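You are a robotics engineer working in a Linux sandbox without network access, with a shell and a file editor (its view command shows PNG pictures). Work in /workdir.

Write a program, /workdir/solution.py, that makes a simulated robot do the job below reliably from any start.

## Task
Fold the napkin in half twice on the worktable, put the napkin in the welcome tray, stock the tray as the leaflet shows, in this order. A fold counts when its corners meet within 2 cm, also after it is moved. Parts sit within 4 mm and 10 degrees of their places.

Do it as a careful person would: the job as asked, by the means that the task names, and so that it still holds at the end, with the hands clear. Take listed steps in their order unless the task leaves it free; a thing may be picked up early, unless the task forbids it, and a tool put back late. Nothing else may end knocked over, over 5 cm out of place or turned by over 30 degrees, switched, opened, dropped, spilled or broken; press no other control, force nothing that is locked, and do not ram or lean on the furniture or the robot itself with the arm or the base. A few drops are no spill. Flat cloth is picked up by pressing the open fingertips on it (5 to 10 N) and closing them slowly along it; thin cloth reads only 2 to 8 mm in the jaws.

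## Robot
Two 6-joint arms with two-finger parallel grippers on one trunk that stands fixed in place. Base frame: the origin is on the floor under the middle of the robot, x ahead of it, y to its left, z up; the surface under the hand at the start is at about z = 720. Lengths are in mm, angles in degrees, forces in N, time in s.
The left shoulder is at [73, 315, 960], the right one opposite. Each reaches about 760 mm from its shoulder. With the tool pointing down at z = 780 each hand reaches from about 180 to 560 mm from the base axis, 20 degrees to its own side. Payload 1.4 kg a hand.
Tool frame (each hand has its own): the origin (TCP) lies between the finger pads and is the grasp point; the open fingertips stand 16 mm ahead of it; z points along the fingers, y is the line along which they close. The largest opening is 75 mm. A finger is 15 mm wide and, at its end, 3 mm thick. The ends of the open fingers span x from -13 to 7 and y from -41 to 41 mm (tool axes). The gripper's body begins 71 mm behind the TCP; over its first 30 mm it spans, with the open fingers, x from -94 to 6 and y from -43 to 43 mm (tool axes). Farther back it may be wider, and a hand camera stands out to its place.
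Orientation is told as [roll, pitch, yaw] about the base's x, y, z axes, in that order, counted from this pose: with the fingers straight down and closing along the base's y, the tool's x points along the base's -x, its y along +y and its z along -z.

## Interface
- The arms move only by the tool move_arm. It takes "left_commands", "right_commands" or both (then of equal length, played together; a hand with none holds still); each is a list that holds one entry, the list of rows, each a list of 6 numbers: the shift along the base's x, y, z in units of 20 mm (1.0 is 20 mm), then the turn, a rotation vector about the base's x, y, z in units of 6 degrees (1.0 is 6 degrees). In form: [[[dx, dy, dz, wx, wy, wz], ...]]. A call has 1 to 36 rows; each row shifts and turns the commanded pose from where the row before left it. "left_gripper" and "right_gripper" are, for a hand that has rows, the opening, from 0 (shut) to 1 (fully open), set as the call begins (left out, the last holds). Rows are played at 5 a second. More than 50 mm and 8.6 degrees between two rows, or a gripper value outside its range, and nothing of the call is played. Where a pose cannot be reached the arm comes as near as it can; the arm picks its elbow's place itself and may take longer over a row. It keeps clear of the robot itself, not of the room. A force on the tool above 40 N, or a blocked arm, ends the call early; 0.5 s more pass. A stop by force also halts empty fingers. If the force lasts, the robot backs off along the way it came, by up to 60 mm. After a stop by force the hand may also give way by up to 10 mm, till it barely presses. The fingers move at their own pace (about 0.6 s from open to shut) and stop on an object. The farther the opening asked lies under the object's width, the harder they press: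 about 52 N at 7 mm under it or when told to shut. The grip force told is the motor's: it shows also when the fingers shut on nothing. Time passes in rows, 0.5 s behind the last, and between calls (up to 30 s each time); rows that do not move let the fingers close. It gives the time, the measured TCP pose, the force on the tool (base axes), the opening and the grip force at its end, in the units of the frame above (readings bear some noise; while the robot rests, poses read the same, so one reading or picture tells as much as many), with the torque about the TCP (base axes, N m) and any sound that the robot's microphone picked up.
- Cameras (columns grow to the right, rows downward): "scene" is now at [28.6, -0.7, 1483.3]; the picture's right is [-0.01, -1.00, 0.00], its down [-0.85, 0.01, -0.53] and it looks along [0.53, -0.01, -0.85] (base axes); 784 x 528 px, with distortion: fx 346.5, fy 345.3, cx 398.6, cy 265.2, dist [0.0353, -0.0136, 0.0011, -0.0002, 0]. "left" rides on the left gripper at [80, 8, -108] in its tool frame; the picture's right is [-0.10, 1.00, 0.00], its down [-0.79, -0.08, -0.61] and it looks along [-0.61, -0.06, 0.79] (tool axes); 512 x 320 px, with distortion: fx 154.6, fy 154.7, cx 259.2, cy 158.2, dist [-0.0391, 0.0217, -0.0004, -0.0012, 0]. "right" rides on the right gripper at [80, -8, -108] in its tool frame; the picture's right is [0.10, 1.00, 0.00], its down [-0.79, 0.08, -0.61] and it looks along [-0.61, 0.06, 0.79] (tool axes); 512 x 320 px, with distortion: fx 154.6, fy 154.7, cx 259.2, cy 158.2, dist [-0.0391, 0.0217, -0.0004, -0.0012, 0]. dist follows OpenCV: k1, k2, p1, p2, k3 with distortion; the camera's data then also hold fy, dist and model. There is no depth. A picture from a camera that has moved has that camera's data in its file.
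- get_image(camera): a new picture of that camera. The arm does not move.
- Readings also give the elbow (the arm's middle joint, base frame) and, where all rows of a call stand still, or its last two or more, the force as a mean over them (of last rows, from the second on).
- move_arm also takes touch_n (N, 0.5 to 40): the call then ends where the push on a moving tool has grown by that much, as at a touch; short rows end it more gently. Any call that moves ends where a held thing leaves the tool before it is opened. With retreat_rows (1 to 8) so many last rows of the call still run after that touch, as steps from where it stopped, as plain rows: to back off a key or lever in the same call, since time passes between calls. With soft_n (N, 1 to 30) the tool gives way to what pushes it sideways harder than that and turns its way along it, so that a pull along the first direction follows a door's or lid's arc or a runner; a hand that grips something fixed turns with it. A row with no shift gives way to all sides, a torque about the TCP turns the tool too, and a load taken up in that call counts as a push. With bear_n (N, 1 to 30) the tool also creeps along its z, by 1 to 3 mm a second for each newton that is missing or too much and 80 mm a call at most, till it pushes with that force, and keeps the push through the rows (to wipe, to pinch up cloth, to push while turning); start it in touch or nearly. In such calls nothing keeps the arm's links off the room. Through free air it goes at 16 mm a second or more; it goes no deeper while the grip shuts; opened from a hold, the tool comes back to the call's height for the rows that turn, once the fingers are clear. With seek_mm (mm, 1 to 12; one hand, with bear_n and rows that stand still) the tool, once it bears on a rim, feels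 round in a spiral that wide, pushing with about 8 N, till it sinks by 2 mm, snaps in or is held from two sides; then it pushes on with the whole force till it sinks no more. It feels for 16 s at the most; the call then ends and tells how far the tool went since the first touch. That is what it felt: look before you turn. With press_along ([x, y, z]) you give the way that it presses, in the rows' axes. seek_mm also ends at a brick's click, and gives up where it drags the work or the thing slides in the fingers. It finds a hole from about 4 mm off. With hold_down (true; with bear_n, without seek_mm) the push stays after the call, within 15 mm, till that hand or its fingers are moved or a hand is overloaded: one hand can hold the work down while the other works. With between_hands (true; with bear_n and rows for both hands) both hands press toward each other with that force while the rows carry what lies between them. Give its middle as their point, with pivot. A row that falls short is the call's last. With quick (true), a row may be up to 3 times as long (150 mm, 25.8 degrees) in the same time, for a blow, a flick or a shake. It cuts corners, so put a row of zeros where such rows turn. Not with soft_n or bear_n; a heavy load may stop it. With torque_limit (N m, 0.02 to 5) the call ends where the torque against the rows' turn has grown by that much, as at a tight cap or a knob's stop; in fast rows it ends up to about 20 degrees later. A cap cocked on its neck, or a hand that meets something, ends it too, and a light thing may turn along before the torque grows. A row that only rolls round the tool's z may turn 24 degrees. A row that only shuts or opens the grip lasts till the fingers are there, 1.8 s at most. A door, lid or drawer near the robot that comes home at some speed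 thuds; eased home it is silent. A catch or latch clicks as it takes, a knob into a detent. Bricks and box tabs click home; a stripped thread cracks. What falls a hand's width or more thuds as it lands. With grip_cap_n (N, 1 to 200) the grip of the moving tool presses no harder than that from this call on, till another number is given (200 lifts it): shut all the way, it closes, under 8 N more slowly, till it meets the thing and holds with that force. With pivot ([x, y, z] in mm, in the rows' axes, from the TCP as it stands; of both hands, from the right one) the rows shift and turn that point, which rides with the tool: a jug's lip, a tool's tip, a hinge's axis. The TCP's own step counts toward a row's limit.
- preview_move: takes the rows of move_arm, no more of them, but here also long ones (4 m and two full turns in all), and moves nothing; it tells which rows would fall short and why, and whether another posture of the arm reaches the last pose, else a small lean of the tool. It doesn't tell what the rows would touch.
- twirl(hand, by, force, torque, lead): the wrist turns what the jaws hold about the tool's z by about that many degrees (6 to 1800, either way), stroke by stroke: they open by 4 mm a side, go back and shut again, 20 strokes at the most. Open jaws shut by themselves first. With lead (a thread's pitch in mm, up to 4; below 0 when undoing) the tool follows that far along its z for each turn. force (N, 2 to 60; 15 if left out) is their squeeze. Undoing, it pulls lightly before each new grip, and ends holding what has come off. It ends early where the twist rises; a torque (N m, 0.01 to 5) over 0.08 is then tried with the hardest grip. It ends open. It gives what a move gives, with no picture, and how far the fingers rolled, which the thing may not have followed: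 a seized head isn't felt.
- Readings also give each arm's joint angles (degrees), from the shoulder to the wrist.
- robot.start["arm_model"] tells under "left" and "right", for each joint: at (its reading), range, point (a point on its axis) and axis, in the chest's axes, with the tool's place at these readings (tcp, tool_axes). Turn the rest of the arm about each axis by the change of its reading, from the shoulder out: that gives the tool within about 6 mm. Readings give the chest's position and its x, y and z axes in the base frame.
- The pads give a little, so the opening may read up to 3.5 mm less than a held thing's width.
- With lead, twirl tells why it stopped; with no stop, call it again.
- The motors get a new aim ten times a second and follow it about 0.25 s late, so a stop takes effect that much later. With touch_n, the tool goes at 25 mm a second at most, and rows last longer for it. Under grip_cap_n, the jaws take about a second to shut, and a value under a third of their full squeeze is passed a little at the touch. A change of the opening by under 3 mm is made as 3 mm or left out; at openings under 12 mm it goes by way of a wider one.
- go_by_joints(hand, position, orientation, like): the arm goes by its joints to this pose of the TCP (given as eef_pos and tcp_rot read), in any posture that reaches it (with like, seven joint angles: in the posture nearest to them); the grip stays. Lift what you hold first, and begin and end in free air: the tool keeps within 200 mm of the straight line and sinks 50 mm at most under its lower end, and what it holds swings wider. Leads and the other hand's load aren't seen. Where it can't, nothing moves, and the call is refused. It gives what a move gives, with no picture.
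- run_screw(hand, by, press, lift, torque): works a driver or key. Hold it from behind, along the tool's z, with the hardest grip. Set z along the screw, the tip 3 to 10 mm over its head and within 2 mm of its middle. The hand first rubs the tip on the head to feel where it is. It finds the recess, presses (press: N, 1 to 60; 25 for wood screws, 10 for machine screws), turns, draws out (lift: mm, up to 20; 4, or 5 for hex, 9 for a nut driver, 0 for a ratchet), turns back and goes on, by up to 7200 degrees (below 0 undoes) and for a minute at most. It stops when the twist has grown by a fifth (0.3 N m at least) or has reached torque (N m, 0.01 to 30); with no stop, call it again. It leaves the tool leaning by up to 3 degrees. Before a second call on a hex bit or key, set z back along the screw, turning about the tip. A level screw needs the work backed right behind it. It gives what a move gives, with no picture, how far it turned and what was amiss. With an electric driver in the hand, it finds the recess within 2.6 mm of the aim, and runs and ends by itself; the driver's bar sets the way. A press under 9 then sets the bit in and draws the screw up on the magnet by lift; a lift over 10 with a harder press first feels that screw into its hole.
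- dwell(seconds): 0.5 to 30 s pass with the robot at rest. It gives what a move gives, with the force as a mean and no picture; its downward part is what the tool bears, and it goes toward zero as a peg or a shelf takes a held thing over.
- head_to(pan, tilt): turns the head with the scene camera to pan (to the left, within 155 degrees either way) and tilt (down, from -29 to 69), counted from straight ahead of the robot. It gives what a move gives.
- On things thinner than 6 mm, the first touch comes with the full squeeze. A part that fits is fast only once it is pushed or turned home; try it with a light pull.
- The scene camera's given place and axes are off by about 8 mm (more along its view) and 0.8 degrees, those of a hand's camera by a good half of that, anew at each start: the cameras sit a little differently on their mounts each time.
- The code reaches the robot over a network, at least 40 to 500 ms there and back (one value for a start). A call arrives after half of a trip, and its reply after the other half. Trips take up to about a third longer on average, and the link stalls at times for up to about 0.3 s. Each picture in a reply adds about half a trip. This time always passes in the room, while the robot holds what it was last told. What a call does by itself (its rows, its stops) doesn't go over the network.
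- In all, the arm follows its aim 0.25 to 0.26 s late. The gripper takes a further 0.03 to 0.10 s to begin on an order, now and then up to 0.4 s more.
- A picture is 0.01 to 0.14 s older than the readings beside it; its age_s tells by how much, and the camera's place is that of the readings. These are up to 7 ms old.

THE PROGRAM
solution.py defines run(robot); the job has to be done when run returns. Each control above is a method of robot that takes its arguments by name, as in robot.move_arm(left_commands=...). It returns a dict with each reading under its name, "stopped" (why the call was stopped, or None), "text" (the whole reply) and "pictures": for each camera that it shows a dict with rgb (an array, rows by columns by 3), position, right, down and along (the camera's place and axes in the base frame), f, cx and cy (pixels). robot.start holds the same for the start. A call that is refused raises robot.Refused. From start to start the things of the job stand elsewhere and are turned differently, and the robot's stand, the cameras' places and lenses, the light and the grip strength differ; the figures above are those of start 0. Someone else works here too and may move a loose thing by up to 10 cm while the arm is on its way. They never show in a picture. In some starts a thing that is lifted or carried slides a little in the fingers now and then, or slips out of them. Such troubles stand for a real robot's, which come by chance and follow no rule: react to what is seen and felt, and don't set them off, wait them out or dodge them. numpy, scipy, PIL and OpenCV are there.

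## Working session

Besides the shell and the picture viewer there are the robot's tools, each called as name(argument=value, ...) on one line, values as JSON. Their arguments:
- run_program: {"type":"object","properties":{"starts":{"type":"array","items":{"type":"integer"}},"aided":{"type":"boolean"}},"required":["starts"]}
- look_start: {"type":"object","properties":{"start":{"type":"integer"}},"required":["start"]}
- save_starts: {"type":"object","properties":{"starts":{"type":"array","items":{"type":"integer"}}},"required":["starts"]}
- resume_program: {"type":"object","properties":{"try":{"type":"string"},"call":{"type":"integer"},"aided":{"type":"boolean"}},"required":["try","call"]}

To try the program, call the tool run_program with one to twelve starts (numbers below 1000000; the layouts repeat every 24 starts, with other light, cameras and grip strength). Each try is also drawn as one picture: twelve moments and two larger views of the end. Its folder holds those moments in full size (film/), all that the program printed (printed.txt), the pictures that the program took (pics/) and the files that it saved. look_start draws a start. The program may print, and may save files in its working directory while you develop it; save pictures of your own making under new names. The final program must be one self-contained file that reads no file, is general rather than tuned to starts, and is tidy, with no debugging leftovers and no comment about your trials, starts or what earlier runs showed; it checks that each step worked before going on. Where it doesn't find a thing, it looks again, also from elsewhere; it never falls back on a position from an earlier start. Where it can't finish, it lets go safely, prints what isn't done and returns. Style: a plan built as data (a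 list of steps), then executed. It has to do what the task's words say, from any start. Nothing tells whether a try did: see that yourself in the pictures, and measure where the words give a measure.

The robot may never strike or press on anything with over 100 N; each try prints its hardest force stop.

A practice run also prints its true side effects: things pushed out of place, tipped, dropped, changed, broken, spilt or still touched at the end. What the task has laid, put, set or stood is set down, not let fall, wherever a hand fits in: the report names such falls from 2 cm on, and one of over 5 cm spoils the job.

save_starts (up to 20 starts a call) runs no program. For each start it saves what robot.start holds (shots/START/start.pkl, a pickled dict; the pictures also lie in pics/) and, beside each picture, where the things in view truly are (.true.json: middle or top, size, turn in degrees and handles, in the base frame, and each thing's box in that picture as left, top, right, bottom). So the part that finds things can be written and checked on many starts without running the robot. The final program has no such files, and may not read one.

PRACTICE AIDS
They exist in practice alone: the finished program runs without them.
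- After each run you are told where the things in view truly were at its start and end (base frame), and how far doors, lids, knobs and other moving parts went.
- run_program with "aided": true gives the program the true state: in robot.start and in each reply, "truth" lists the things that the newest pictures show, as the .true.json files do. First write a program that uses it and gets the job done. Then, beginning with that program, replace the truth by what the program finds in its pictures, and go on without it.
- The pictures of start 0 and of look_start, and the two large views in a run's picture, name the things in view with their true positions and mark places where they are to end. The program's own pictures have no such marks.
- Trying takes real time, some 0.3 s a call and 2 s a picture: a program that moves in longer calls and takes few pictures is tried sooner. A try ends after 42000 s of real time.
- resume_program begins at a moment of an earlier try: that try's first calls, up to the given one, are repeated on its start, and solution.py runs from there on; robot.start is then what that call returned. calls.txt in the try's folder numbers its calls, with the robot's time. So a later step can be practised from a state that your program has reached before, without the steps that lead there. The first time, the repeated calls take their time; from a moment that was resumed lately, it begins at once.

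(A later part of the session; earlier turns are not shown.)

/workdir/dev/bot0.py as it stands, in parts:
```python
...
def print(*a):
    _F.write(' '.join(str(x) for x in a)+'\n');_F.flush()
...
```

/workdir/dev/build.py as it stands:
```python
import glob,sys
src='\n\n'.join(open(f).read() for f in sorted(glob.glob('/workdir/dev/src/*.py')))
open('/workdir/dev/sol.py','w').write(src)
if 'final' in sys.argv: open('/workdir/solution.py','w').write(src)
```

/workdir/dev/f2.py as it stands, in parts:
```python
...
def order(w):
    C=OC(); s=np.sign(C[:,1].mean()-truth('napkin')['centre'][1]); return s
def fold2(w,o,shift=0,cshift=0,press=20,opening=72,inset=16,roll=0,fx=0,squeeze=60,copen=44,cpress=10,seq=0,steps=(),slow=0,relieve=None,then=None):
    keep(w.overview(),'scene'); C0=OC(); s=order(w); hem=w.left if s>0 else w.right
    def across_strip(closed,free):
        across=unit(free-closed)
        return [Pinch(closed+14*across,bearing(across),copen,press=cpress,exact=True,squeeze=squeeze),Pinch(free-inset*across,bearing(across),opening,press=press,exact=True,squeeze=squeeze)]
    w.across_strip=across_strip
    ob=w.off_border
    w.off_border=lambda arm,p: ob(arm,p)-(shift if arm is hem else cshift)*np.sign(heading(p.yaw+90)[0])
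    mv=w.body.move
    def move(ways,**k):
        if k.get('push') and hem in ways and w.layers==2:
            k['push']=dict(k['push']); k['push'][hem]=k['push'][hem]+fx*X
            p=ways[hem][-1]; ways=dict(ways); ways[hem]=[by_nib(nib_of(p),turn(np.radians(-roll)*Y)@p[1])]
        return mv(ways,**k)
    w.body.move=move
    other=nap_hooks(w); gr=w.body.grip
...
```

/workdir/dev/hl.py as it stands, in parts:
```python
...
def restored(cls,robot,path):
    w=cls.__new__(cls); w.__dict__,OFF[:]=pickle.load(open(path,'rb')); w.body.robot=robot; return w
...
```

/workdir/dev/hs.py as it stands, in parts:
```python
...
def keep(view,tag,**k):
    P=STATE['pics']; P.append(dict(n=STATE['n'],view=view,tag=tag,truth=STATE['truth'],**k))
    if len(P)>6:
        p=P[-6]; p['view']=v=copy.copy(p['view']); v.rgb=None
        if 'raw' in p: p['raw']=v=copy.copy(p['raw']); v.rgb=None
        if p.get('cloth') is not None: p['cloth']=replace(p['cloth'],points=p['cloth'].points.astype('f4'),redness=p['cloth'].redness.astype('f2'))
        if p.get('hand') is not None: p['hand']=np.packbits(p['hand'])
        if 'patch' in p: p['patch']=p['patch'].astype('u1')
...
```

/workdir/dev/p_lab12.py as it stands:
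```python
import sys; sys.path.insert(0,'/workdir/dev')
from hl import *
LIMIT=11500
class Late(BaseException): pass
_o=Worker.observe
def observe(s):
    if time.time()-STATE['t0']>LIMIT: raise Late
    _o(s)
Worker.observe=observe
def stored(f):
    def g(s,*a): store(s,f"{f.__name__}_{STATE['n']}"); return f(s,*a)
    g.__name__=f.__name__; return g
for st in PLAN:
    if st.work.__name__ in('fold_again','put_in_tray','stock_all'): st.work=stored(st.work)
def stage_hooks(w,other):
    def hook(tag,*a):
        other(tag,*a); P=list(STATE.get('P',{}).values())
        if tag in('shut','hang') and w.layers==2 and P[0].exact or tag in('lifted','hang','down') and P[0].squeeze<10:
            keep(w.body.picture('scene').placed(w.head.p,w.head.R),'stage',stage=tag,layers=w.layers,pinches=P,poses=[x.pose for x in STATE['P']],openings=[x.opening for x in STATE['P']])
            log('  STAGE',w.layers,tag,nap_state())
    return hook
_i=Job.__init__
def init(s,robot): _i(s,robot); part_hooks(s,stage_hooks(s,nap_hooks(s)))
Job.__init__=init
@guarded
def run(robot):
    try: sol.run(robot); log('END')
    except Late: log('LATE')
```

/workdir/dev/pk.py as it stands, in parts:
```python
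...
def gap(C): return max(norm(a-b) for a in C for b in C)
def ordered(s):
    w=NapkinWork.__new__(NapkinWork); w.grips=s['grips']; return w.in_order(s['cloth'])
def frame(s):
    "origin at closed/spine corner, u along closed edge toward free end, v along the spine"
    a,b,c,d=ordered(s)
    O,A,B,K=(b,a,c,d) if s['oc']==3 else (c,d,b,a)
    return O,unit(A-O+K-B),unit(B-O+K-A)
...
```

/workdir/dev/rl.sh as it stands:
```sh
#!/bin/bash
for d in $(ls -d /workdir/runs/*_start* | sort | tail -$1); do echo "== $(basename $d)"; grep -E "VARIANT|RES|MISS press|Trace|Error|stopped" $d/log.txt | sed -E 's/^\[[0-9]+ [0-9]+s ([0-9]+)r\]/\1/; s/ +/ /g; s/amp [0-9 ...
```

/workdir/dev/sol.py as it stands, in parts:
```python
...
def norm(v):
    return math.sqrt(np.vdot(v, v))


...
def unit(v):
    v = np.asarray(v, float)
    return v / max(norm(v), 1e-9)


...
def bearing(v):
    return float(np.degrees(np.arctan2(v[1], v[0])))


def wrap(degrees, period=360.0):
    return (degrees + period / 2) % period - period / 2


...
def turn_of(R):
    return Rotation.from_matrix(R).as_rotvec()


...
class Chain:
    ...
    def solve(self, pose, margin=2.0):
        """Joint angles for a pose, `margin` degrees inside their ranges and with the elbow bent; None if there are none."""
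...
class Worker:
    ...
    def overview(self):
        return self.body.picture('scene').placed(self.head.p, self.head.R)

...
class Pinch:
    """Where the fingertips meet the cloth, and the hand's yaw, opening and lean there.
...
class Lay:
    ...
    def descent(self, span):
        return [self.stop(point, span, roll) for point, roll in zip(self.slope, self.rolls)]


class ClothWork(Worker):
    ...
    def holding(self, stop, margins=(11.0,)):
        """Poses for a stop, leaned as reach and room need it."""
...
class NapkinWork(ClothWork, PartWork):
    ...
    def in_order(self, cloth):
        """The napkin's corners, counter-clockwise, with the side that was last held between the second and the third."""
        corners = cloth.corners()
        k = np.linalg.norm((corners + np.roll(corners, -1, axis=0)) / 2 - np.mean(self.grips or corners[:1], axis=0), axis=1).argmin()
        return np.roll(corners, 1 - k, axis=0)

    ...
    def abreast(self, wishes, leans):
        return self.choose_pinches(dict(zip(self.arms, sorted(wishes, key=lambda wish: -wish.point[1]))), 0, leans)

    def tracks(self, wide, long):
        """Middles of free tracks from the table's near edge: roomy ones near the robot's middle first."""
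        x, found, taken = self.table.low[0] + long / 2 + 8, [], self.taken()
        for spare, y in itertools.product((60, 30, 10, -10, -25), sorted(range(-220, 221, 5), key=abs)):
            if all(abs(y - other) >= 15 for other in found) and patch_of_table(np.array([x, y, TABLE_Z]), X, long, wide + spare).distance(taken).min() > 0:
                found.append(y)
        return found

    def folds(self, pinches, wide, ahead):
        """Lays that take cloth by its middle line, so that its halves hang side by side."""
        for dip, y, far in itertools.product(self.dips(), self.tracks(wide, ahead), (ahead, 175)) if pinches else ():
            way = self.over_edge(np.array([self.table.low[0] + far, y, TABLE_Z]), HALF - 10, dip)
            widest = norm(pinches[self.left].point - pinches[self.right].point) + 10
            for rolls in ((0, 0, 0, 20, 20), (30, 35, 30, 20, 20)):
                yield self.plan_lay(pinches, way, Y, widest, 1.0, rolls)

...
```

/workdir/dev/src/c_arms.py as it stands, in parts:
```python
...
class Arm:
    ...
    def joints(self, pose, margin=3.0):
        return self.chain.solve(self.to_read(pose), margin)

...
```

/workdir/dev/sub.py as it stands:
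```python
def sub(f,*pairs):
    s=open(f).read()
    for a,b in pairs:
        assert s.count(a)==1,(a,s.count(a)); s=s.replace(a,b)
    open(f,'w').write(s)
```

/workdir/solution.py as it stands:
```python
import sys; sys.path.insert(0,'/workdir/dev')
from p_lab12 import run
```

View /workdir/dev/a.png

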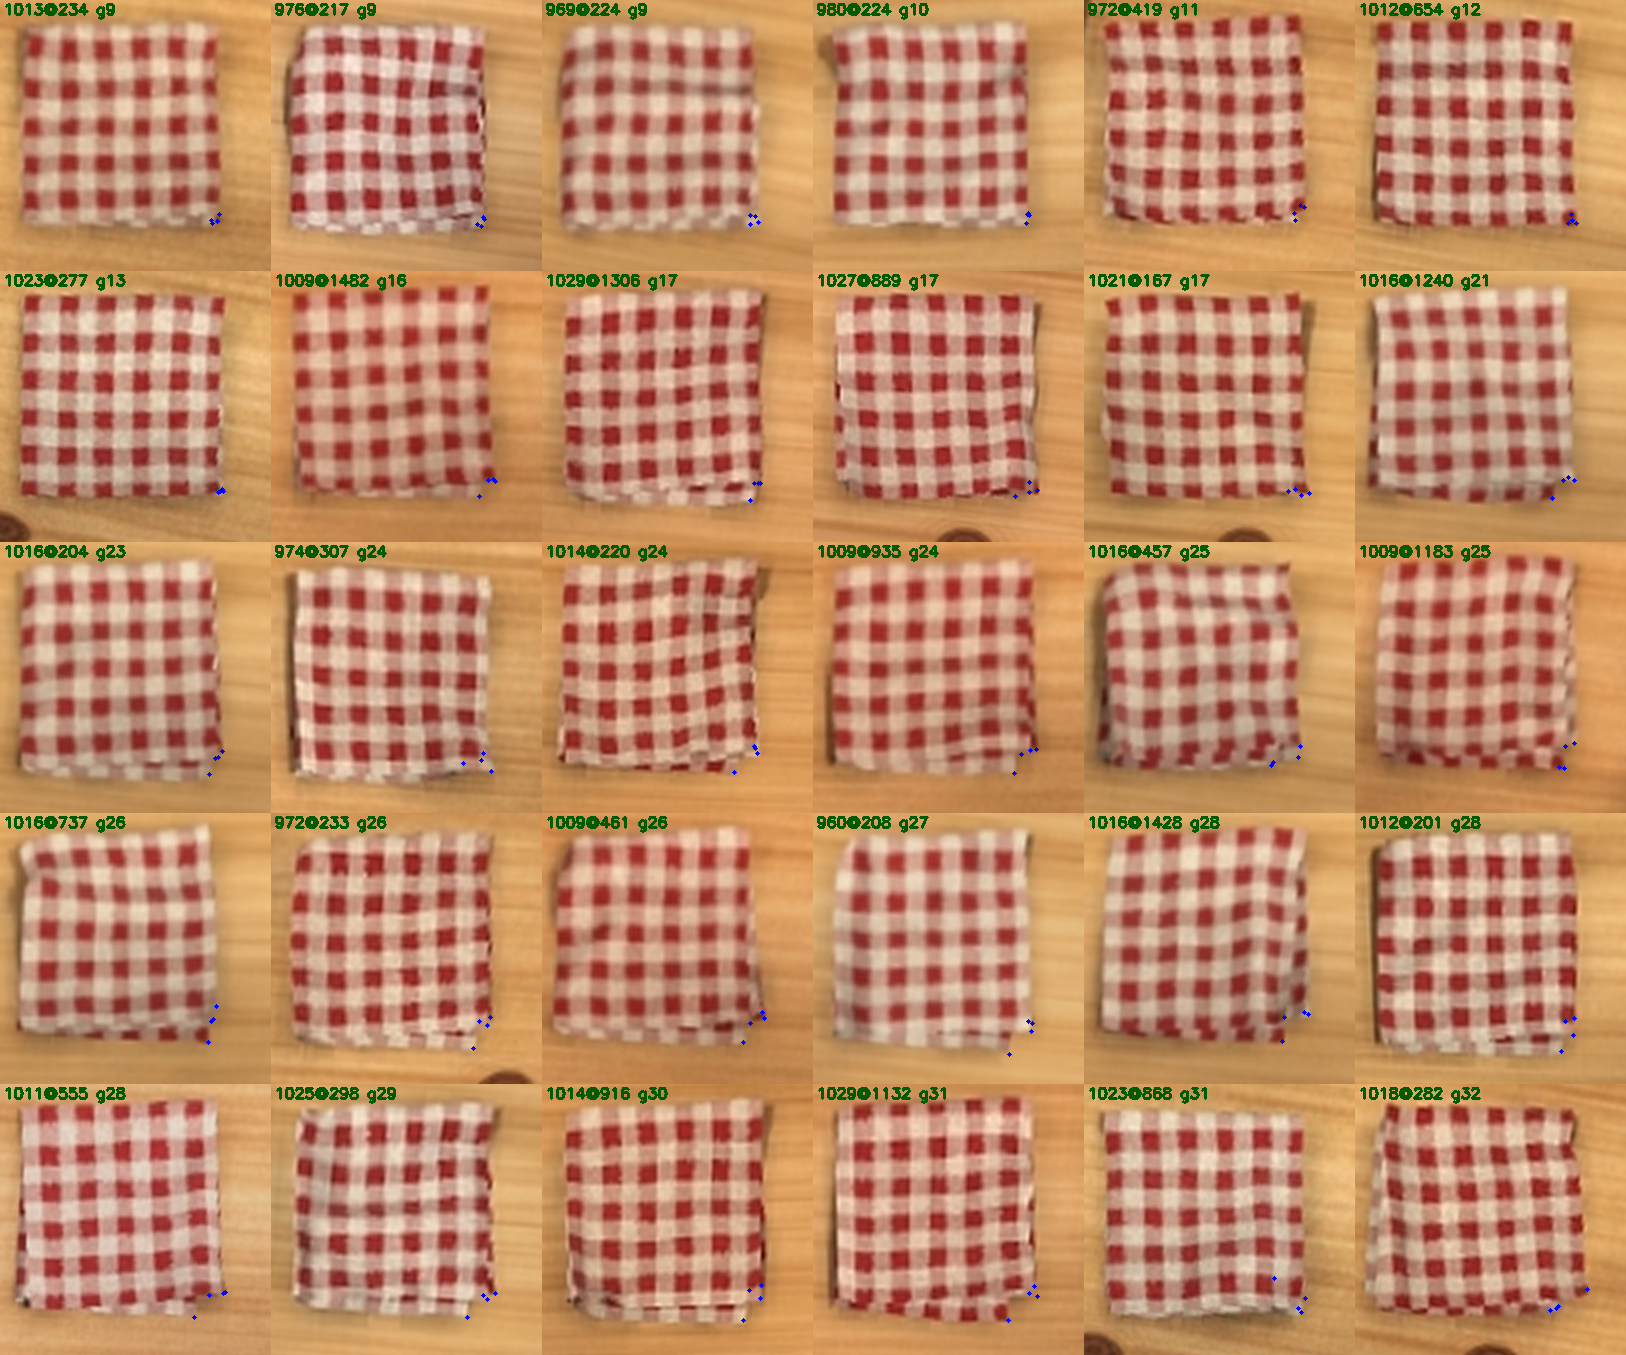

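```bash
cd /workdir/dev; cat > t172.py <<'E'
from pk import *
def phase(c,point,across,sa=14,sb=16):
    d=c.points-point
    w=np.exp(-(d@across/sa)**2/2-(d@np.cross(Z,across)/sb)**2/2)
    waves=np.c_[np.ones(len(d)),np.cos(2*np.pi*(d@across)/CHECK),np.sin(2*np.pi*(d@across)/CHECK)]
    _,co,si=np.linalg.solve((waves.T*w)@waves,(waves.T*w)@c.redness)
    return -math.atan2(si,co)*CHECK/(2*np.pi)
def run_along(c,start,way,half=12):
    "material coordinate of the fold and overhang at the hem along a line"
    d=c.outline-start; near=np.abs(d@np.cross(Z,way))<half; s=d[near]@way
    lo,hi=np.median(s[s<70]),np.percentile(s[s>70],80)
    ts=lo+np.arange(25,111,17); ph=np.array([phase(c,start+t*way,way) for t in ts])
    m=np.unwrap(ph-(ts-lo),period=CHECK)
    m+=wrap(m[0]-CHECK/4,CHECK/2)-m[0]
    return m[0],hi-lo+m[-1]-HALF,m[-1]-m[0]
if __name__=='__main__':
  for s in sorted([s for s in S if s['what']==sys.argv[1]],key=lambda s:gap(s['C'])):
    O,u,v=frame(s); c=s['cloth']
    q=np.linalg.lstsq(np.c_[u,v],((s['C']-O)*[1,1,0]).T,rcond=None)[0]
    f=[run_along(c,O+118*v,u),run_along(c,O+30*v,u),run_along(c,O+122*u,v),run_along(c,O+30*u,v)]
    bl=np.linalg.norm(ordered(s)[s['oc']]-c.outline,axis=1).min()
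    print(f"{s['r'][9:]:>4}@{s['n']:<4} g{gap(s['C']):3.0f} xy{gap(s['C']*[1,1,0]):3.0f} du{np.ptp(q[0]):3.0f} dv{np.ptp(q[1]):3.0f} |",' |'.join(''.join(f'{x:4.0f}' for x in k) for k in f),f'| {bl:.0f}',s['ok'])
E
python t172.py fold_again; python t172.py pat
```

```text
1013@234  g  9 xy  6 du  3 dv  5 |    1   6  -2 |  -1   4  -2 |  -1   1  -2 |  -0  -0   1 | 6 True
 976@217  g  9 xy  7 du  7 dv  5 |   -0  10   2 |   4   9  -5 |   2   1   1 |   4   0   1 | 5 True
 969@224  g  9 xy  8 du  7 dv  6 |   -3   8   4 |   0   7  -3 |   2   6   0 |   5   2   1 | 5 True
 980@224  g 10 xy  9 du  9 dv  2 |   -2   8   0 |  -1   4  -3 |   2  -1  -1 |   3  -1   1 | 2 True
 972@419  g 11 xy 11 du 11 dv  7 |   -1   6  -1 |   3   4  -2 |  -3   0  -1 |   1  -0   1 | 6 True
1012@654  g 12 xy 10 du 10 dv  5 |   -2   2  -3 |  -0   1  -2 |   0   1  -1 |   3   1  -0 | 5 True
1023@277  g 13 xy  6 du  4 dv  6 |   -0  -0  -4 |  -1   1  -3 |   0   4  -1 |   1   1  -2 | 3 True
1009@1482 g 16 xy 16 du 14 dv 11 |    1  13   1 |  -0   3  -1 |  -2  -0  -1 |   3   2   0 | 9 True
1029@1306 g 17 xy 16 du 15 dv  7 |   -0  16   0 |  -3   6  -2 |  -1  -0  -1 |   2   0  -0 | 9 False
1027@889  g 17 xy 17 du 11 dv 16 |   -2   4   1 |  -0   1  -4 |  -5  -2  -0 |   0   2  -1 | 6 True
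1021@167  g 17 xy 15 du  6 dv 15 |   -1   1  -1 |  -1   2  -2 |   0  -2  -0 |   4   1  -1 | 3 True
1016@1240 g 21 xy 21 du 16 dv 17 |   -1  16   3 |   3   9  -1 |  -5  -1  -1 |   2   1   2 | 16 False
1016@204  g 23 xy 22 du 20 dv 10 |   -2  16  -2 |  -2   9  -3 |   1   4  -1 |   5   4   1 | 10 False
 974@307  g 24 xy 22 du 18 dv 21 |   -3   3  -1 |  -3   6  -5 |  -0  -2   0 |   2   2  -0 | 3 True
1014@220  g 24 xy 24 du 20 dv 17 |    0  14  -0 |  -2   1  -4 |  -2   2   1 |   2   0   3 | 12 False
1009@935  g 24 xy 24 du 18 dv 17 |   -0  16   2 |  -2   6  -1 |   0   4  -1 |   3   3  -1 | 16 False
1016@457  g 25 xy 25 du 13 dv 22 |   -6   1   2 |  -5  -5  -6 |  -5  -2   0 |   2  -1   2 | 8 True
1009@1183 g 25 xy 24 du 22 dv 12 |   -1  14   1 |  -0   5   1 |   2   7   2 |   1   4   3 | 16 False
1016@737  g 26 xy 19 du 19 dv  4 |   -0  14   0 |   3   6  -3 |  -1  -1  -1 |   4   1   3 | 11 False
 972@233  g 26 xy 26 du 23 dv 13 |   -4  14  -1 |  -1   6  -5 |   1   1  -1 |   2   2   0 | 12 False
1009@461  g 26 xy 26 du 22 dv 16 |   -3  14  -0 |   4   9  -3 |   2  10  -1 |   4   3   2 | 14 False
 960@208  g 27 xy 27 du 24 dv 16 |   -3  13  -1 |  -1   7  -3 |  -1   1  -1 |   1   1   1 | 14 False
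1016@1428 g 28 xy 28 du 21 dv 21 |   -1  14   0 |  -2   6   1 |  -0  10  -0 |   0   4   0 | 20 False
1012@201  g 28 xy 28 du 26 dv 10 |   -4  15  -1 |  -4   9  -4 |   0   2  -1 |   2   4   1 | 11 False
1011@555  g 28 xy 28 du 18 dv 22 |    0  14  -0 |  -1   3  -3 |  -6   1  -0 |   0   0  -0 | 17 False
1025@298  g 29 xy 29 du 19 dv 22 |   -1  13   1 |  -1   7   1 |   1   4   1 |  -1   0   2 | 14 False
1014@916  g 30 xy 30 du 27 dv 13 |   -2  17  -3 |  -3   9  -3 |   1   2   0 |   1   1  -1 | 13 False
1029@1132 g 31 xy 31 du 25 dv 22 |    1  21   0 |   0   9  -1 |  -1   2  -1 |   0   1  -1 | 19 False
1023@868  g 31 xy 31 du 23 dv 24 |   -0   6   1 |  -3   4  -3 |  -2   0  -1 |   2   1  -1 | 3 True
1018@282  g 32 xy 32 du 16 dv 28 |    2   8   1 |   0   5  -2 |  -5  13  -1 |  -5  -2   1 | 14 False
1025@1543 g 35 xy 35 du 26 dv 29 |    1   7   1 |  -0   2  -3 |  -5   4   2 |  -0  -0  -0 | 8 True
 967@230  g 35 xy 34 du 24 dv 24 |   -4  12  -2 |  -3   6   1 |  -2   2  -1 |   0  -0  -0 | 11 False
 962@216  g 41 xy 41 du 34 dv 25 |   -3  16  -1 |   0   8  -6 |  -1  10  -1 |   4   5  -0 | 26 False
1029@1449 g 42 xy 39 du 35 dv 24 |   -2  26  -1 |   3  10  -4 |  -7  -0   0 |   1   3   1 | 17 False
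1027@222  g 43 xy 43 du 31 dv 31 |   -2  27  -3 |   5  12  -6 |   2  14  -0 |   1  -1   0 | 19 False
1011@1210 g 56 xy 55 du 15 dv 54 |    1   4   0 |   0   3  -3 |   3  14   0 |  -0   0   1 | 10 False
 969@236  g  9 xy  8 du  7 dv  5 |   -3   8   4 |   0   7  -3 |   2   6   0 |   5   2   1 | 5 True
1013@246  g  9 xy  6 du  3 dv  5 |    0   6  -2 |  -1   4  -2 |  -2   1  -1 |  -1  -1   0 | 6 True
 980@238  g 10 xy  9 du  9 dv  1 |   -2   7  -0 |  -1   4  -3 |   2  -1  -1 |   3  -1   1 | 3 True
 976@231  g 10 xy  8 du  8 dv  5 |   -1  10   2 |   4  10  -5 |   2   1   1 |   4  -0   1 | 6 True
1023@287  g 11 xy  6 du  4 dv  5 |   -0   0  -4 |  -2   1  -3 |   1   4  -1 |   1   1  -2 | 2 True
1012@664  g 11 xy 10 du 10 dv  5 |   -2   1  -3 |   0   1  -2 |   1   1  -1 |   3   1  -0 | 4 True
1009@1491 g 16 xy 16 du 14 dv 11 |    1  12   0 |   0   4  -1 |  -1   0  -1 |   3   2   0 | 9 True
1027@901  g 17 xy 17 du 10 dv 16 |   -2   4   0 |  -0   1  -4 |  -5  -1  -0 |   0   2  -1 | 4 True
1021@177  g 18 xy 16 du  6 dv 16 |    0   1  -1 |  -1   2  -2 |   0  -2  -0 |   4   1  -1 | 2 True
1016@467  g 26 xy 26 du 13 dv 24 |   -5  -0   1 |  -6  -5  -6 |  -5  -1   0 |   2  -0   2 | 7 True
 974@321  g 30 xy 29 du 20 dv 28 |   -3   8  -2 |  -3   6  -5 |  -3  -1  -0 |   3   1  -0 | 3 True
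1023@878  g 33 xy 33 du 24 dv 24 |   -1   6  -1 |  -3   4  -2 |  -3  -2  -1 |   1   1  -2 | 2 True
1025@1555 g 36 xy 36 du 29 dv 29 |    1   8   0 |  -0   2  -3 |  -5   3   2 |  -0   0  -0 | 8 True
```

```bash
cd /workdir/dev; grep -n "TIP_APEXES\s*=\|^NIB\|^FINGER" src/*.py; grep -n -A7 "^def nib\|^def by_nib\|^def tool" src/*.py | cut -d- -f3- | cut -c1-170; awk '/^class Body/,0' src/c_arms.py; grep -n -A14 "def raised\|def leaned" src/k_hands.py | cut -d- -f2- | cut -c1-170; grep -A8 "def variant" hs.py; tail -3 variants.txt
```

```text
src/c_arms.py:20:TIP_APEXES = np.array([[8.4, -38.8, 17.8], [8.4, 38.8, 17.8]])
src/c_arms.py:22:FINGER = np.array([[x, r, z, r] for z, back, r in ((14, 2, 2), (7, -8, 2.3), (0, -14, 2.8), (-10, -22, 3.5), (-20, -29, 4.5),
src/k_hands.py:4:NIB = np.array([5.0, 0.0, 13.0])
src/a_geometry.py:85:def tool(yaw, lean=0.0, roll=0.0):
    """Fingers down, the camera behind them as seen along `yaw`, the tips leaning ahead by `lean`."""
    return turn(math.radians(yaw) * Z) @ turn(-math.radians(lean) * Y) @ turn(math.radians(roll) * X) @ DOWN


def blend(a, b, t):
    return a[0] + t * (b[0] - a[0]), turn(t * turn_of(b[1] @ a[1].T)) @ a[1]


src/k_hands.py:10:def nib_of(pose):
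    return pose[0] + pose[1] @ NIB


src/k_hands.py:14:def by_nib(point, R):
    return point - R @ NIB, R


class Worker:
    """The robot at its table: pictures, and ways through the room."""

    def __init__(self, robot):
class Body:
    """The robot: moves in true poses, and pictures with their true cameras."""

    def __init__(self, robot):
        self.robot = robot
        self.left, self.right = Arm('left', robot.start), Arm('right', robot.start)
        self.arms = (self.left, self.right)

    def call(self, control, **arguments):
        try:
            reply = getattr(self.robot, control)(**arguments)
        except self.robot.Refused as refusal:
            raise Trouble(f'{control} was refused: {refusal}')
        if 'left_eef_pos' in reply:
            for arm in self.arms:
                arm.update(reply)
        return reply

    def picture(self, camera):
        return View(self.call('get_image', camera=camera)['pictures'][camera])

    def play(self, tracks, pace=35.0, rest=1, grips=None, push=None, bear=None, pressing=False, loaded=False, **options):
        """Plays joint tracks together, at about `pace` mm a row. Returns why they ended early, if they did.

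        The forces in `push` are built up in the rows of `rest`. With `pressing` a push that the hands already exert is kept.
        `loaded` hands may be held back by what they touch.
        """
        efforts = {arm: arm.effort(track, pace) for arm, track in tracks.items()}
        n = int(np.ceil(1.2 * max(e[-1] for e in efforts.values())))
        t = np.linspace(0, 1, n + 1)
        t = np.r_[t - 0.1 * np.sin(2 * np.pi * t) * min(1, 6 / n), np.ones(rest)]
        paths = {arm: resampled(track, efforts[arm], t * efforts[arm][-1]) for arm, track in tracks.items()}
        commands = {arm: arm.commands(path, pressing, bear) for arm, path in paths.items()}
        if push is not None:
            for arm, c in commands.items():
                c[-rest:] += np.linspace(0, 1, rest + 1)[1:, None] * arm.strain(tracks[arm][-1], push[arm])
        while True:
            rows = {arm: rows_between([arm.chain.pose(q) for q in c]) for arm, c in commands.items()}
            too_long = np.flatnonzero(np.any([(np.linalg.norm(r[:, :3], axis=1) > 2.4) | (np.linalg.norm(r[:, 3:], axis=1) > 1.4)
                                              for r in rows.values()], axis=0))
            if not len(too_long):
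                break
            commands = {arm: np.insert(c, too_long + 1, (c[too_long] + c[too_long + 1]) / 2, axis=0) for arm, c in commands.items()}
        count = len(next(iter(rows.values())))
        for part in np.array_split(np.arange(count), (count + 35) // 36):
            arguments = {arm.name + '_commands': [r[part].tolist()] for arm, r in rows.items()}
            arguments.update({arm.name + '_gripper': float(np.clip(g / FULL_OPENING, 0, 1)) for arm, g in (grips or {}).items() if arm in tracks})
            reply = self.call('move_arm', **arguments, **options)
            if reply['stopped'] or 'out of reach' in reply['text']:
                for arm in tracks:
                    arm.lag = np.zeros(6)
                return reply['stopped'] or SHORT
        for arm in tracks:
            arm.lag = commands[arm][-1] - arm.q
            if not pressing and not loaded and bear is None:
                steps = np.diff(paths[arm][max(n - 4, 0):n + 1], axis=0)
                last = steps.sum(0)
                sure = (np.abs(last) > np.radians(1.0)) & (np.abs(steps).sum(0) < 1.01 * np.abs(last))
                give = np.radians(0.3)
                middle, half = np.where(sure, np.sign(last) * SLACK, 0), np.where(sure, give, SLACK + give)
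                arm.lag = np.clip(arm.lag, middle - half, middle + half)
        return None

    def follow(self, tracks, **options):
        """Plays joint tracks that have to run to about their end."""
        for _ in range(3):
            why = self.play(tracks, **options)
            if why != SHORT:
                break
            if all(norm(arm.chain.pose(track[-1])[0] - arm.read[0]) < 25 for arm, track in tracks.items()):
                return
            passed = {arm: min(np.abs(track - arm.q).max(1).argmin() + 1, len(track) - 1) for arm, track in tracks.items()}
            tracks = {arm: arm.along_joints(*track[passed[arm]:]) for arm, track in tracks.items()}
        if why:
            raise Trouble(why)

    def move(self, ways, **options):
        """Straight moves through poses, for one arm or both."""
        self.follow({arm: arm.along_line(*poses) for arm, poses in ways.items()}, **options)

    def settle(self, goals, within=1.0, rounds=4, upright=0.5, degrees=1.5):
        """Small moves until the hands are at their goals. `upright` weighs errors in height."""
        stiffness = np.r_[1, 1, upright, [np.degrees(within / degrees)] * 3]
        for _ in range(rounds):
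            errors = {arm: np.r_[goal[0] - arm.pose[0], turn_of(goal[1] @ arm.pose[1].T)] * stiffness
                      for arm, goal in goals.items()}
            commands = {arm: arm.fine_command(goals[arm], stiffness) for arm, e in errors.items()
                        if max(norm(e[:3]), norm(e[3:])) > within}
            arguments = {}
            for arm, command in commands.items():
                path = np.linspace(arm.q + arm.lag, command, 3)
                if np.abs(path[-1] - path[0]).max() > 1e-4:
                    rows = rows_between([arm.chain.pose(q) for q in path[[0, 1, 2, 2]]])
                    arguments[arm.name + '_commands'] = [rows.tolist()]
            if not arguments:
                return
            stopped = self.call('move_arm', **arguments)['stopped']
            for arm, command in commands.items():
                arm.lag = np.zeros(6) if stopped else np.clip(command - arm.q, -2 * SLACK, 2 * SLACK)

    def grip(self, openings, rows=2, **options):
        arguments = {}
        for arm, opening in openings.items():
            arguments[arm.name + '_commands'] = [[[0.0] * 6] * rows]
            arguments[arm.name + '_gripper'] = float(np.clip(opening / FULL_OPENING, 0, 1))
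        return self.call('move_arm', **arguments, **options)

    def bear_down(self, arm, force, rows, **options):
        """Lets a hand sink till it pushes with a force."""
        reply = self.call('move_arm', **{arm.name + '_commands': [[[0.0] * 6] * rows]}, bear_n=force, press_along=[0, 0, -1], **options)
        arm.lag = np.zeros(6)
        return reply

    def look(self, arm, table, covered):
        """A hand's picture with its true camera. Its match with the map teaches the arm where it is."""
        given = self.picture(arm.name)
        R = given.R @ arm.camera.R.T
        read = given.p - R @ arm.camera.p, R
        if arm.opening > FULL_OPENING - 0.5 and len(arm.backdrops) < 16:
            arm.fit_mount(given.rgb)
        guess = arm.view_from(arm.to_true(read), given)
        settled = len(arm.fixes) > 2
        view, fit, spread = table.locate(guess, covered, not arm.fixes)
        if arm.fixes and fit < 0.6:
            view, fit, spread = max((view, fit, spread), table.locate(guess, covered, True), key=lambda match: match[1])
        close = norm(view.p - guess.p) < 25 and angle_between(view.R, guess.R) < 3
        self.last_fit = fit, view, guess, spread
        if fit > 0.62 and (close or not settled or fit > 0.8):
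            arm.fixes.append((read, view, spread * (0.3 / (1.1 - fit)) ** -2))
            arm.weights = None
        return arm.view_from(arm.to_true(read), given)
30, room=-1e3, opening=30.0):
        """The pose with the nib at a point, leaned outward from `R` as little as reach and room allow."""
        axis = np.cross(unit(flat(point) - arm.chain.base), Z)
        for lean in sorted(range(least, 90, 5), key=abs):
            pose = by_nib(point, turn(np.radians(lean) * axis) @ R)
            q = arm.joints(pose, margin=margin)
            if q is not None and (room < 0 or self.room(arm, q, opening) > room):
                return pose
        raise Trouble(f'the {arm.name} hand cannot reach {point.round()}')

    @staticmethod
    def gap(poses, opening):
        """How far hands at these poses are from each other."""
        shapes = [arm.shape(arm.joints(pose, margin=1), opening) for arm, pose in poses.items()]
        return gap_between(*shapes) if len(shapes) > 1 else np.inf
-
68:    def raised(self, arm, pose, by):
        for margin, room in ((5.0, 10.0), (3.0, -1e3)):
            with contextlib.suppress(Trouble):
                return self.leaned(arm, nib_of(pose) + by * Z, pose[1], margin, room=room)
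        q = arm.joints(pose, -5)
        return arm.to_true(arm.chain.pose(arm.chain.nearest(arm.to_read(shifted(pose, by * Z)), arm.q if q is None else q)))

    def tracks_apart(self, tracks):
        """Whether the arms keep clear of each other when they follow these tracks together."""
        shapes = []
        for arm in self.arms:
            track = tracks.get(arm, np.array([arm.q, arm.q]))
            marks = arm.effort(track, 40)
            shapes.append([arm.shape(q, arm.opening) for q in resampled(track, marks, np.linspace(0, marks[-1], 16))])
        gaps = [gap_between(*two) for two in zip(*shapes)]
def variant():
    L=open('/workdir/dev/variants.txt').read().strip().split('\n'); open('/workdir/dev/variants.txt','w').write('\n'.join(L[1:])); log('VARIANT',L[0]); return eval(L[0])
def OC(): return np.array(truth('napkin')['own_corners'],float)
def gaps():
    oc=OC(); return [round(norm(oc[i]-oc[j])) for i,j in ((0,1),(2,3),(1,2),(3,0),(0,2),(1,3))]
def hooks(w):
    def hook(tag,pinches=None):
        if tag=='plan':
            STATE['pics'][-1]['poses']=[p.pose for p in pinches.values()]; log('PLAN',[(p.point.round(),round(p.yaw),p.lean) for p in pinches.values()]); return
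```

```bash
cd /workdir/dev; sed -n 18,34p src/c_arms.py | cut -c1-190; cat > t173.py <<'E'
import os; os.chdir('/tmp')
from hl import *
import glob
w=restored(Job,None,'/workdir/runs/095_start960/fold2_171.pkl')
print([k for k in vars(w.left.chain)]); 
for k in('low','high','limits','range'):
    if hasattr(w.left.chain,k): print(k,np.degrees(getattr(w.left.chain,k)).round())
for arm in (w.right,):
  for x in(390,440,490):
    for y in(0,60,120,180):
      row=[]
      for yaw in(60,75,90,105):
        q=arm.joints(Pinch(np.array([x,arm.side*y,TABLE_Z]),arm.side*yaw,72,-28).pose,margin=0)
        row.append('   --    ' if q is None else '%4.0f %4.0f'%tuple(np.degrees(q[[3,5]])))
      print(x,y,' | '.join(row))
E
PYTHONPATH=. python t173.py
```

```text
TIP_OUTLINES = [np.array([[-1, 4.3], [-3.2, 4.6], [-6.8, 8.1], [-17.2, 20], [-27.7, 28], [-1.1, 28], [-0.2, 20], [-0.2, 4.6]]),
                np.array([[1.3, 4.3], [-0.5, 4.6], [-1.8, 8.3], [-3.2, 12.3], [-3.6, 28], [23.3, 28], [15.3, 20], [3.1, 4.6]])]
TIP_APEXES = np.array([[8.4, -38.8, 17.8], [8.4, 38.8, 17.8]])
# Spheres (x, y, z, radius) in the tool's frame: a shut finger, and the rest of the hand with its camera.
FINGER = np.array([[x, r, z, r] for z, back, r in ((14, 2, 2), (7, -8, 2.3), (0, -14, 2.8), (-10, -22, 3.5), (-20, -29, 4.5),
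                                                  (-32, -38, 6), (-46, -58, 8), (-60, -80, 11))
                   for x in np.linspace(back, 7 - r, int((7 - back) / (2 * r + 3)) + 2)])
HAND = np.array([[x, y, -87, 17] for x in (-78, -44, -10) for y in (-28, 0, 28)]
                + [[-44, 0, -125, 40], [-66, 0, -166, 42], [-22, 0, -166, 42], [-44, 0, -205, 45]]
                + [[25, 0, -135, 12], [55, 0, -125, 12], [86, 0, -116, 21]])


def find_tip(image, outline, expected):
    """The pixel of a fingertip's apex, dark before a bright ground, and how well it matches."""
    apex = np.array([27 if outline[:, 0].mean() < 0 else 16, 4])
    shape = np.zeros((30 * 8, 44 * 8), np.uint8)
    cv2.fillPoly(shape, [np.round((outline + apex + 0.5) * 8 - 0.5).astype(np.int32)], 255)Traceback (most recent call last):
  File "/workdir/dev/t173.py", line 2, in <module>
    from hl import *
  File "/workdir/dev/hl.py", line 2, in <module>
    from hs import *
  File "/workdir/dev/hs.py", line 4, in <module>
    import sol
  File "/workdir/dev/sol.py", line 15, in <module>
    import cv2
ModuleNotFoundError: No module named 'cv2'
```

```bash
cd /workdir/dev; python t173.py 2>&1 | cut -c1-200
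```

```text
['P', 'A', 'p', 'R', 'links', 'low', 'high', 'base']
low [-148.  -88.    2.  -88.    2. -118.]
high [173. 118. 175.  88. 178. 118.]
390 0   37   87 |   20  104 |    --     |    --    
390 60   38   78 |   22   95 |    6  113 |    --    
390 120   40   69 |   26   84 |   10  102 |    --    
390 180   44   59 |   31   74 |   16   90 |    0  108
440 0   50   83 |   31  101 |    --     |    --    
440 60   49   76 |   32   92 |   15  110 |    --    
440 120   51   67 |   35   83 |   19  101 |    --    
440 180   55   59 |   40   74 |   24   90 |    8  108
490 0   72   81 |   44   98 |   25  116 |    --    
490 60   66   74 |   44   90 |   26  108 |    --    
490 120   66   66 |   46   82 |   29   99 |   12  118
490 180   69   59 |   51   74 |   34   90 |   17  108
```

```bash
cd /workdir/dev; cat > t174.py <<'E'
import os; os.chdir('/tmp')
from hl import *
import glob
for f in sorted(glob.glob('/workdir/runs/095*/fold2_*.pkl')+glob.glob('/workdir/runs/114*/fold_again_[12]??.pkl')):
    w=restored(Job,None,f); a,b,c,d=w.in_order(w.cloth); closed,free=(b+c)/2,(a+d)/2
    across=unit(free-closed); arm=w.left if across[1]>0 else w.right
    p=Pinch(free-16*across,bearing(across),72,-28); q=arm.joints(p.pose,margin=-40)
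    y=w.tracks(HALF,210)[:4]
    print(f.split('/')[-2][9:],f.split('_')[-1][:-4],arm.name,p.point[:2].round(),round(p.yaw),None if q is None else round(np.degrees(q[5])),y,round(w.table.low[0]))
E
python t174.py
```

```text
960 171 left [424.  92.] 96 110 [0, -15, 15, -30] 256
962 182 left [489. 110.] 96 110 [0, 15, 30, 45] 315
962 360 left [487. 112.] 97 110 [0, 15, 30, 45] 315
967 197 right [ 487. -133.] -95 105 [-20, -35, -50, -65] 311
969 189 right [ 490. -112.] -94 104 [0, -15, -30, -45] 313
972 178 left [487. 154.] 94 97 [35, 50, 65, 80] 314
972 388 left [490. 135.] 92 98 [35, 50, 65, 80] 314
974 271 right [391. -19.] -96 128 [0, -15, 15, -30] 201
976 187 right [419. -50.] -93 116 [0, -15, 15, -30] 219
980 184 right [ 491. -107.] -95 107 [-5, -20, -35, -50] 311
1012 163 right [ 485. -108.] -98 111 [0, -15, 15, -30] 314
1013 200 right [447. -47.] -94 115 [0, -15, 15, -30] 271
1014 167 left [492.  83.] 93 104 [0, 15, 30, 45] 311
1016 162 right [ 446. -127.] -97 105 [-15, -30, -45, -60] 272
1018 246 left [485.  48.] 94 109 [0, -15, 15, -30] 312
1021 138 left [437.  45.] 95 115 [0, -15, 15, -30] 266
1023 228 right [ 482. -115.] -89 97 [0, -15, 15, -30] 304
1025 261 left [427. 150.] 97 99 [40, 55, 70, 85] 260
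1027 157 left [471.  51.] 96 117 [0, -15, 15, -30] 304
1027 182 left [470.  53.] 96 117 [0, -15, 15, -30] 304
```

```bash
cd /workdir/dev; python - <<'E'
from sub import sub
sub('f2.py',("relieve=None,then=None):","relieve=None,then=None,flip=0,twist=4,dry=False):"),
("    keep(w.overview(),'scene'); C0=OC(); s=order(w); hem=w.left if s>0 else w.right\n","""    a,b,c,d=w.in_order(w.cloth); s=np.sign((a+d-b-c)[1]); hem=w.left if s>0 else w.right
    if flip:
        po=w.pinch_options
        w.pinch_options=lambda arm,wish,spread,leans: po(arm,replace(wish,yaw=wish.yaw-twist*arm.side),spread,(flip,)) if wish.opening>60 else po(arm,wish,spread,leans)
"""),
("    ob=w.off_border\n","""    if dry:
        P=w.abreast(across_strip((b+c)/2,(a+d)/2),range(20,46,5)); print(P); L=next(filter(None,w.folds(P,HALF,210)),None); print(L and (L.slope,L.rolls))
        for st in L.rise+L.descent(L.widest-10): print([(np.degrees(turn_of(p[1]@st[k][1].T)).round(),np.degrees(k.joints(p,margin=0)[5]).round()) for k,p in w.holding(st).items()])
        return
    keep(w.overview(),'scene'); C0=OC()
    ob=w.off_border
"""))
E
cat > t175.py <<'E'
import os; os.chdir('/tmp')
from f2 import *
w=restored(Job,None,'/workdir/runs/095_start960/fold2_171.pkl')
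fold2(w,None,flip=-28,dry=True,inset=18)
E
python t175.py 2>&1 | cut -c1-700; cat p_lab12.py | head -1; ls; grep -n "def sub" -A12 sub.py
```

```text
{<sol.Arm object at 0x7f4d8bdd9be0>: Pinch(point=array([424.2,  89.8, 720. ]), yaw=91.75446886300065, opening=72, lean=-28, cost=3.0569735463858123, press=20, squeeze=60, exact=True, cant=0.0, slide=None), <sol.Arm object at 0x7f4d8bbb8f50>: Pinch(point=array([435.5, -22.6, 720. ]), yaw=95.75446886300068, opening=44, lean=25, cost=0.745990263971388, press=10, squeeze=60, exact=True, cant=0.0, slide=None)}
([array([204. ,  15. , 900.8]), array([204. ,  15. , 795.8]), array([280.6,  15. , 765.5]), array([425.6,  15. , 736. ]), array([465.6,  15. , 726. ])], (30, 35, 30, 20, 20))
[(array([0., 0., 0.]), np.float64(105.0)), (array([0., 0., 0.]), np.float64(-58.0))]
[(array([0., 0., 0.]), np.float64(105.0)), (array([0., 0., 0.]), np.float64(-53.0))]
[(array([0., 0., 0.]), np.float64(105.0)), (array([0., 0., 0.]), np.float64(-49.0))]
[(array([0., 0., 0.]), np.float64(106.0)), (array([0., 0., 0.]), np.float64(-43.0))]
[(array([-8., -5.,  0.]), np.float64(105.0)), (array([0., 0., 0.]), np.float64(-39.0))]
[(array([-4., -3., -0.]), np.float64(106.0)), (array([0., 0., 0.]), np.float64(-42.0))]
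[(array([0., 0., 0.]), np.float64(104.0)), (array([0., 0., 0.]), np.float64(-49.0))]
[(array([0., 0., 0.]), np.float64(99.0)), (array([0., 0., 0.]), np.float64(-58.0))]
[(array([0., 0., 0.]), np.float64(97.0)), (array([ 3., -4.,  0.]), np.float64(-61.0))]
import sys; sys.path.insert(0,'/workdir/dev')
__pycache__
a.png
aa.pkl
b.png
base.py
bot0.py
build.py
cache
cl.py
cloths.pkl
e1.py
e200.py
e201.py
e202.py
edge.py
f2.py
f2rows.pkl
foldx.py
fric.py
fric2.py
heads.pkl
hl.py
hs.py
kin0.py
lab.py
lays.pkl
m0.png
m1.png
m2.png
m3.png
mn.py
mock.py
mont.py
mp.py
nc.sh
nl.sh
o.txt
p_aa.py
p_cal.py
p_d1.py
p_d2.py
p_d3.py
p_f2.py
p_f3.py
p_fold.py
p_gt.py
p_k.py
p_lab.py
p_lab10.py
p_lab11.py
p_lab12.py
p_lab2.py
p_lab3.py
p_lab4.py
p_lab5.py
p_lab6.py
p_lab7.py
p_lab9.py
p_p1.py
p_parts1.py
p_pt.py
p_pt2.py
p_r1.py
p_ridge.py
p_rv.py
p_rv2.py
p_s1.py
p_sq.py
p_sw.py
p_t1.py
p_tn.py
pk.py
pl.py
pv.py
reach.py
rect.py
reg.py
reg19.pkl
reg2.pkl
reg44.pkl
reg8.pkl
res.sh
rl.sh
rp.py
sm.sh
sm2.py
smo.py
sol.py
sol_058.py
sol_060.py
src
src_old1
src_old10
src_old11
src_old12
src_old13
src_old14
src_old15
src_old16
src_old17
src_old2
src_old3
src_old4
src_old5
src_old6
src_old7
src_old8
src_old9
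sub.py
t1.py
t10.py
t100.py
t101.py
t102.py
t103.py
t104.py
t105.py
t106.py
t107.py
t108.py
t109.py
t11.py
t110.py
t111.py
t112.py
t113.py
t114.py
t115.py
t116.py
t117.py
t118.py
t119.py
t12.py
t120.py
t121.py
t122.py
t123.py
t124.py
t125.py
t126.py
t127.py
t128.py
t129.py
t13.py
t130.py
t131.py
t132.py
t133.py
t134.py
t135.py
t136.py
t137.py
t138.py
t139.py
t14.py
t140.py
t141.py
t142.py
t143.py
t15.py
t150.py
t151.py
t152.py
t153.py
t154.py
t155.py
t156.py
t16.py
t160.py
t161.py
t162.py
t163.py
t17.py
t170.py
t171.py
t172.py
t173.py
t174.py
t175.py
t18.py
t19.py
t2.py
t20.py
t21.py
t22.py
t23.py
t24.py
t25.py
t26.py
t27.py
t28.py
t29.py
t3.py
t30.py
t31.py
t32.py
t33.py
t34.py
t35.py
t36.py
t37.py
t38.py
t39.py
t4.py
t40.py
t41.py
t42.py
t43.py
t44.py
t45.py
t46.py
t47.py
t48.py
t49.py
t5.py
t50.py
t51.py
t52.py
t53.py
t54.py
t55.py
t56.py
t57.py
t58.py
t59.py
t6.py
t60.py
t61.py
t62.py
t63.py
t64.py
t65.py
t66.py
t67.py
t68.py
t69.py
t7.py
t70.py
t71.py
t72.py
t73.py
t74.py
t75.py
t8.py
t80.py
t81.py
t82.py
t83.py
t84.py
t85.py
t86.py
t87.py
t88.py
t89.py
t9.py
t90.py
t91.py
t92.py
t93.py
t94.py
t95.py
t96.py
t97.py
t98.py
t99.py
tips.py
tr.py
truth.txt
variants.txt
vw.py
1:def sub(f,*pairs):
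2-    s=open(f).read()
3-    for a,b in pairs:
4-        assert s.count(a)==1,(a,s.count(a)); s=s.replace(a,b)
5-    open(f,'w').write(s)
```

```bash
cd /workdir/dev; python build.py >/dev/null; printf "960,dict(flip=-26,inset=19,press=21)\n960,dict(flip=-26,inset=19,press=21)\n" > variants.txt; printf "import sys; sys.path.insert(0,'/workdir/dev')\nfrom f2 import run\n" > ../solution.py
```

```text
(no output)
```

resume_program(try="095_start960", call=171, aided=true)

```text
start 960: the program ran to its end; ended at 432 s after 30 calls; force stops 0; side effects: none; picture: runs/115_start960/film.png
truly, at the start (base frame, mm): napkin middle [457.0, 40.0, 742.0], its own corners [[462.0, 38.0, 720.0], [503.0, -40.0, 725.0], [401.0, 6.0, 721.0], [464.0, 132.0, 721.0]], 20% lying open; worktable top [660.0, -5.0, 720.0], turned -90.0 degrees; welcome tray top [536.0, -276.0, 726.0], turned 166.0 degrees; welcome tray middle [521.0, -337.0, 734.0], turned 166.0 degrees; schnapps flask middle [333.0, 363.0, 790.0], turned -149.0 degrees; cranberry jam jar middle [661.0, 262.0, 740.0], turned -86.0 degrees; apricot jam jar middle [267.0, 301.0, 740.0], turned 87.0 degrees; little honey jar middle [602.0, 360.0, 753.0], turned -122.0 degrees; pewter cup middle [539.0, 404.0, 751.0], turned 52.0 degrees; pewter cup middle [424.0, 365.0, 751.0], turned -92.0 degrees; souvenir cow bell middle [422.0, 285.0, 757.0], turned -92.0 degrees; wooden heart middle [410.0, 481.0, 730.0], turned 179.0 degrees; pantry board middle [463.0, 324.0, 724.0], turned -92.0 degrees
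truly, at the end (base frame, mm): napkin middle [416.0, 25.0, 723.0], its own corners [[360.0, 107.0, 728.0], [364.0, 103.0, 723.0], [362.0, 106.0, 727.0], [330.0, 83.0, 721.0]], 27% lying open; worktable top [660.0, -5.0, 720.0], turned -90.0 degrees; welcome tray middle [521.0, -337.0, 734.0], turned 166.0 degrees; schnapps flask middle [333.0, 363.0, 790.0], turned -149.0 degrees; cranberry jam jar middle [661.0, 262.0, 740.0], turned -86.0 degrees; apricot jam jar middle [267.0, 301.0, 740.0], turned 87.0 degrees; little honey jar middle [602.0, 360.0, 753.0], turned -122.0 degrees; pewter cup middle [539.0, 404.0, 751.0], turned 52.0 degrees; pewter cup middle [424.0, 365.0, 751.0], turned -92.0 degrees; souvenir cow bell middle [422.0, 285.0, 757.0], turned -92.0 degrees; pantry board middle [463.0, 324.0, 724.0], turned -92.0 degrees; welcome tray leaflet middle [821.0, -29.0, 853.0], turned -92.0 degrees
```

```bash
cd /workdir/dev; ./rl.sh 1
```

```text
== 115_start960
922 VARIANT 960,dict(flip=-26,inset=19,press=21)
955 MISS press left op 72 -0.5 believed 4.1 along 3.0 z -2.1 roll 1.2
955 MISS press right op 44 -0.4 believed -2.7 along -0.6 z 0.6 roll 0.3
957 RES pressed [2 1 0 0] [0 0 0 0] 71.8 44.1 hand [0. 0. 0.] roll 1.2
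1018 RES shut [ 35 33 -37 -37] [13 11 13 13] 6.8 3.4 hand [-1. -2. -0.] roll 1.4
1036 RES lifted [ 43 29 -38 -38] [20 10 14 14] 2.7 3.4 hand [ 9. -4. 31.] roll -0.6
1076 RES hang [-112 -141 -115 -113] 2.7
1126 RES end 40 [ 6 -24 8 10] [ 7 -16 6 3] [8 1 7 3]
```

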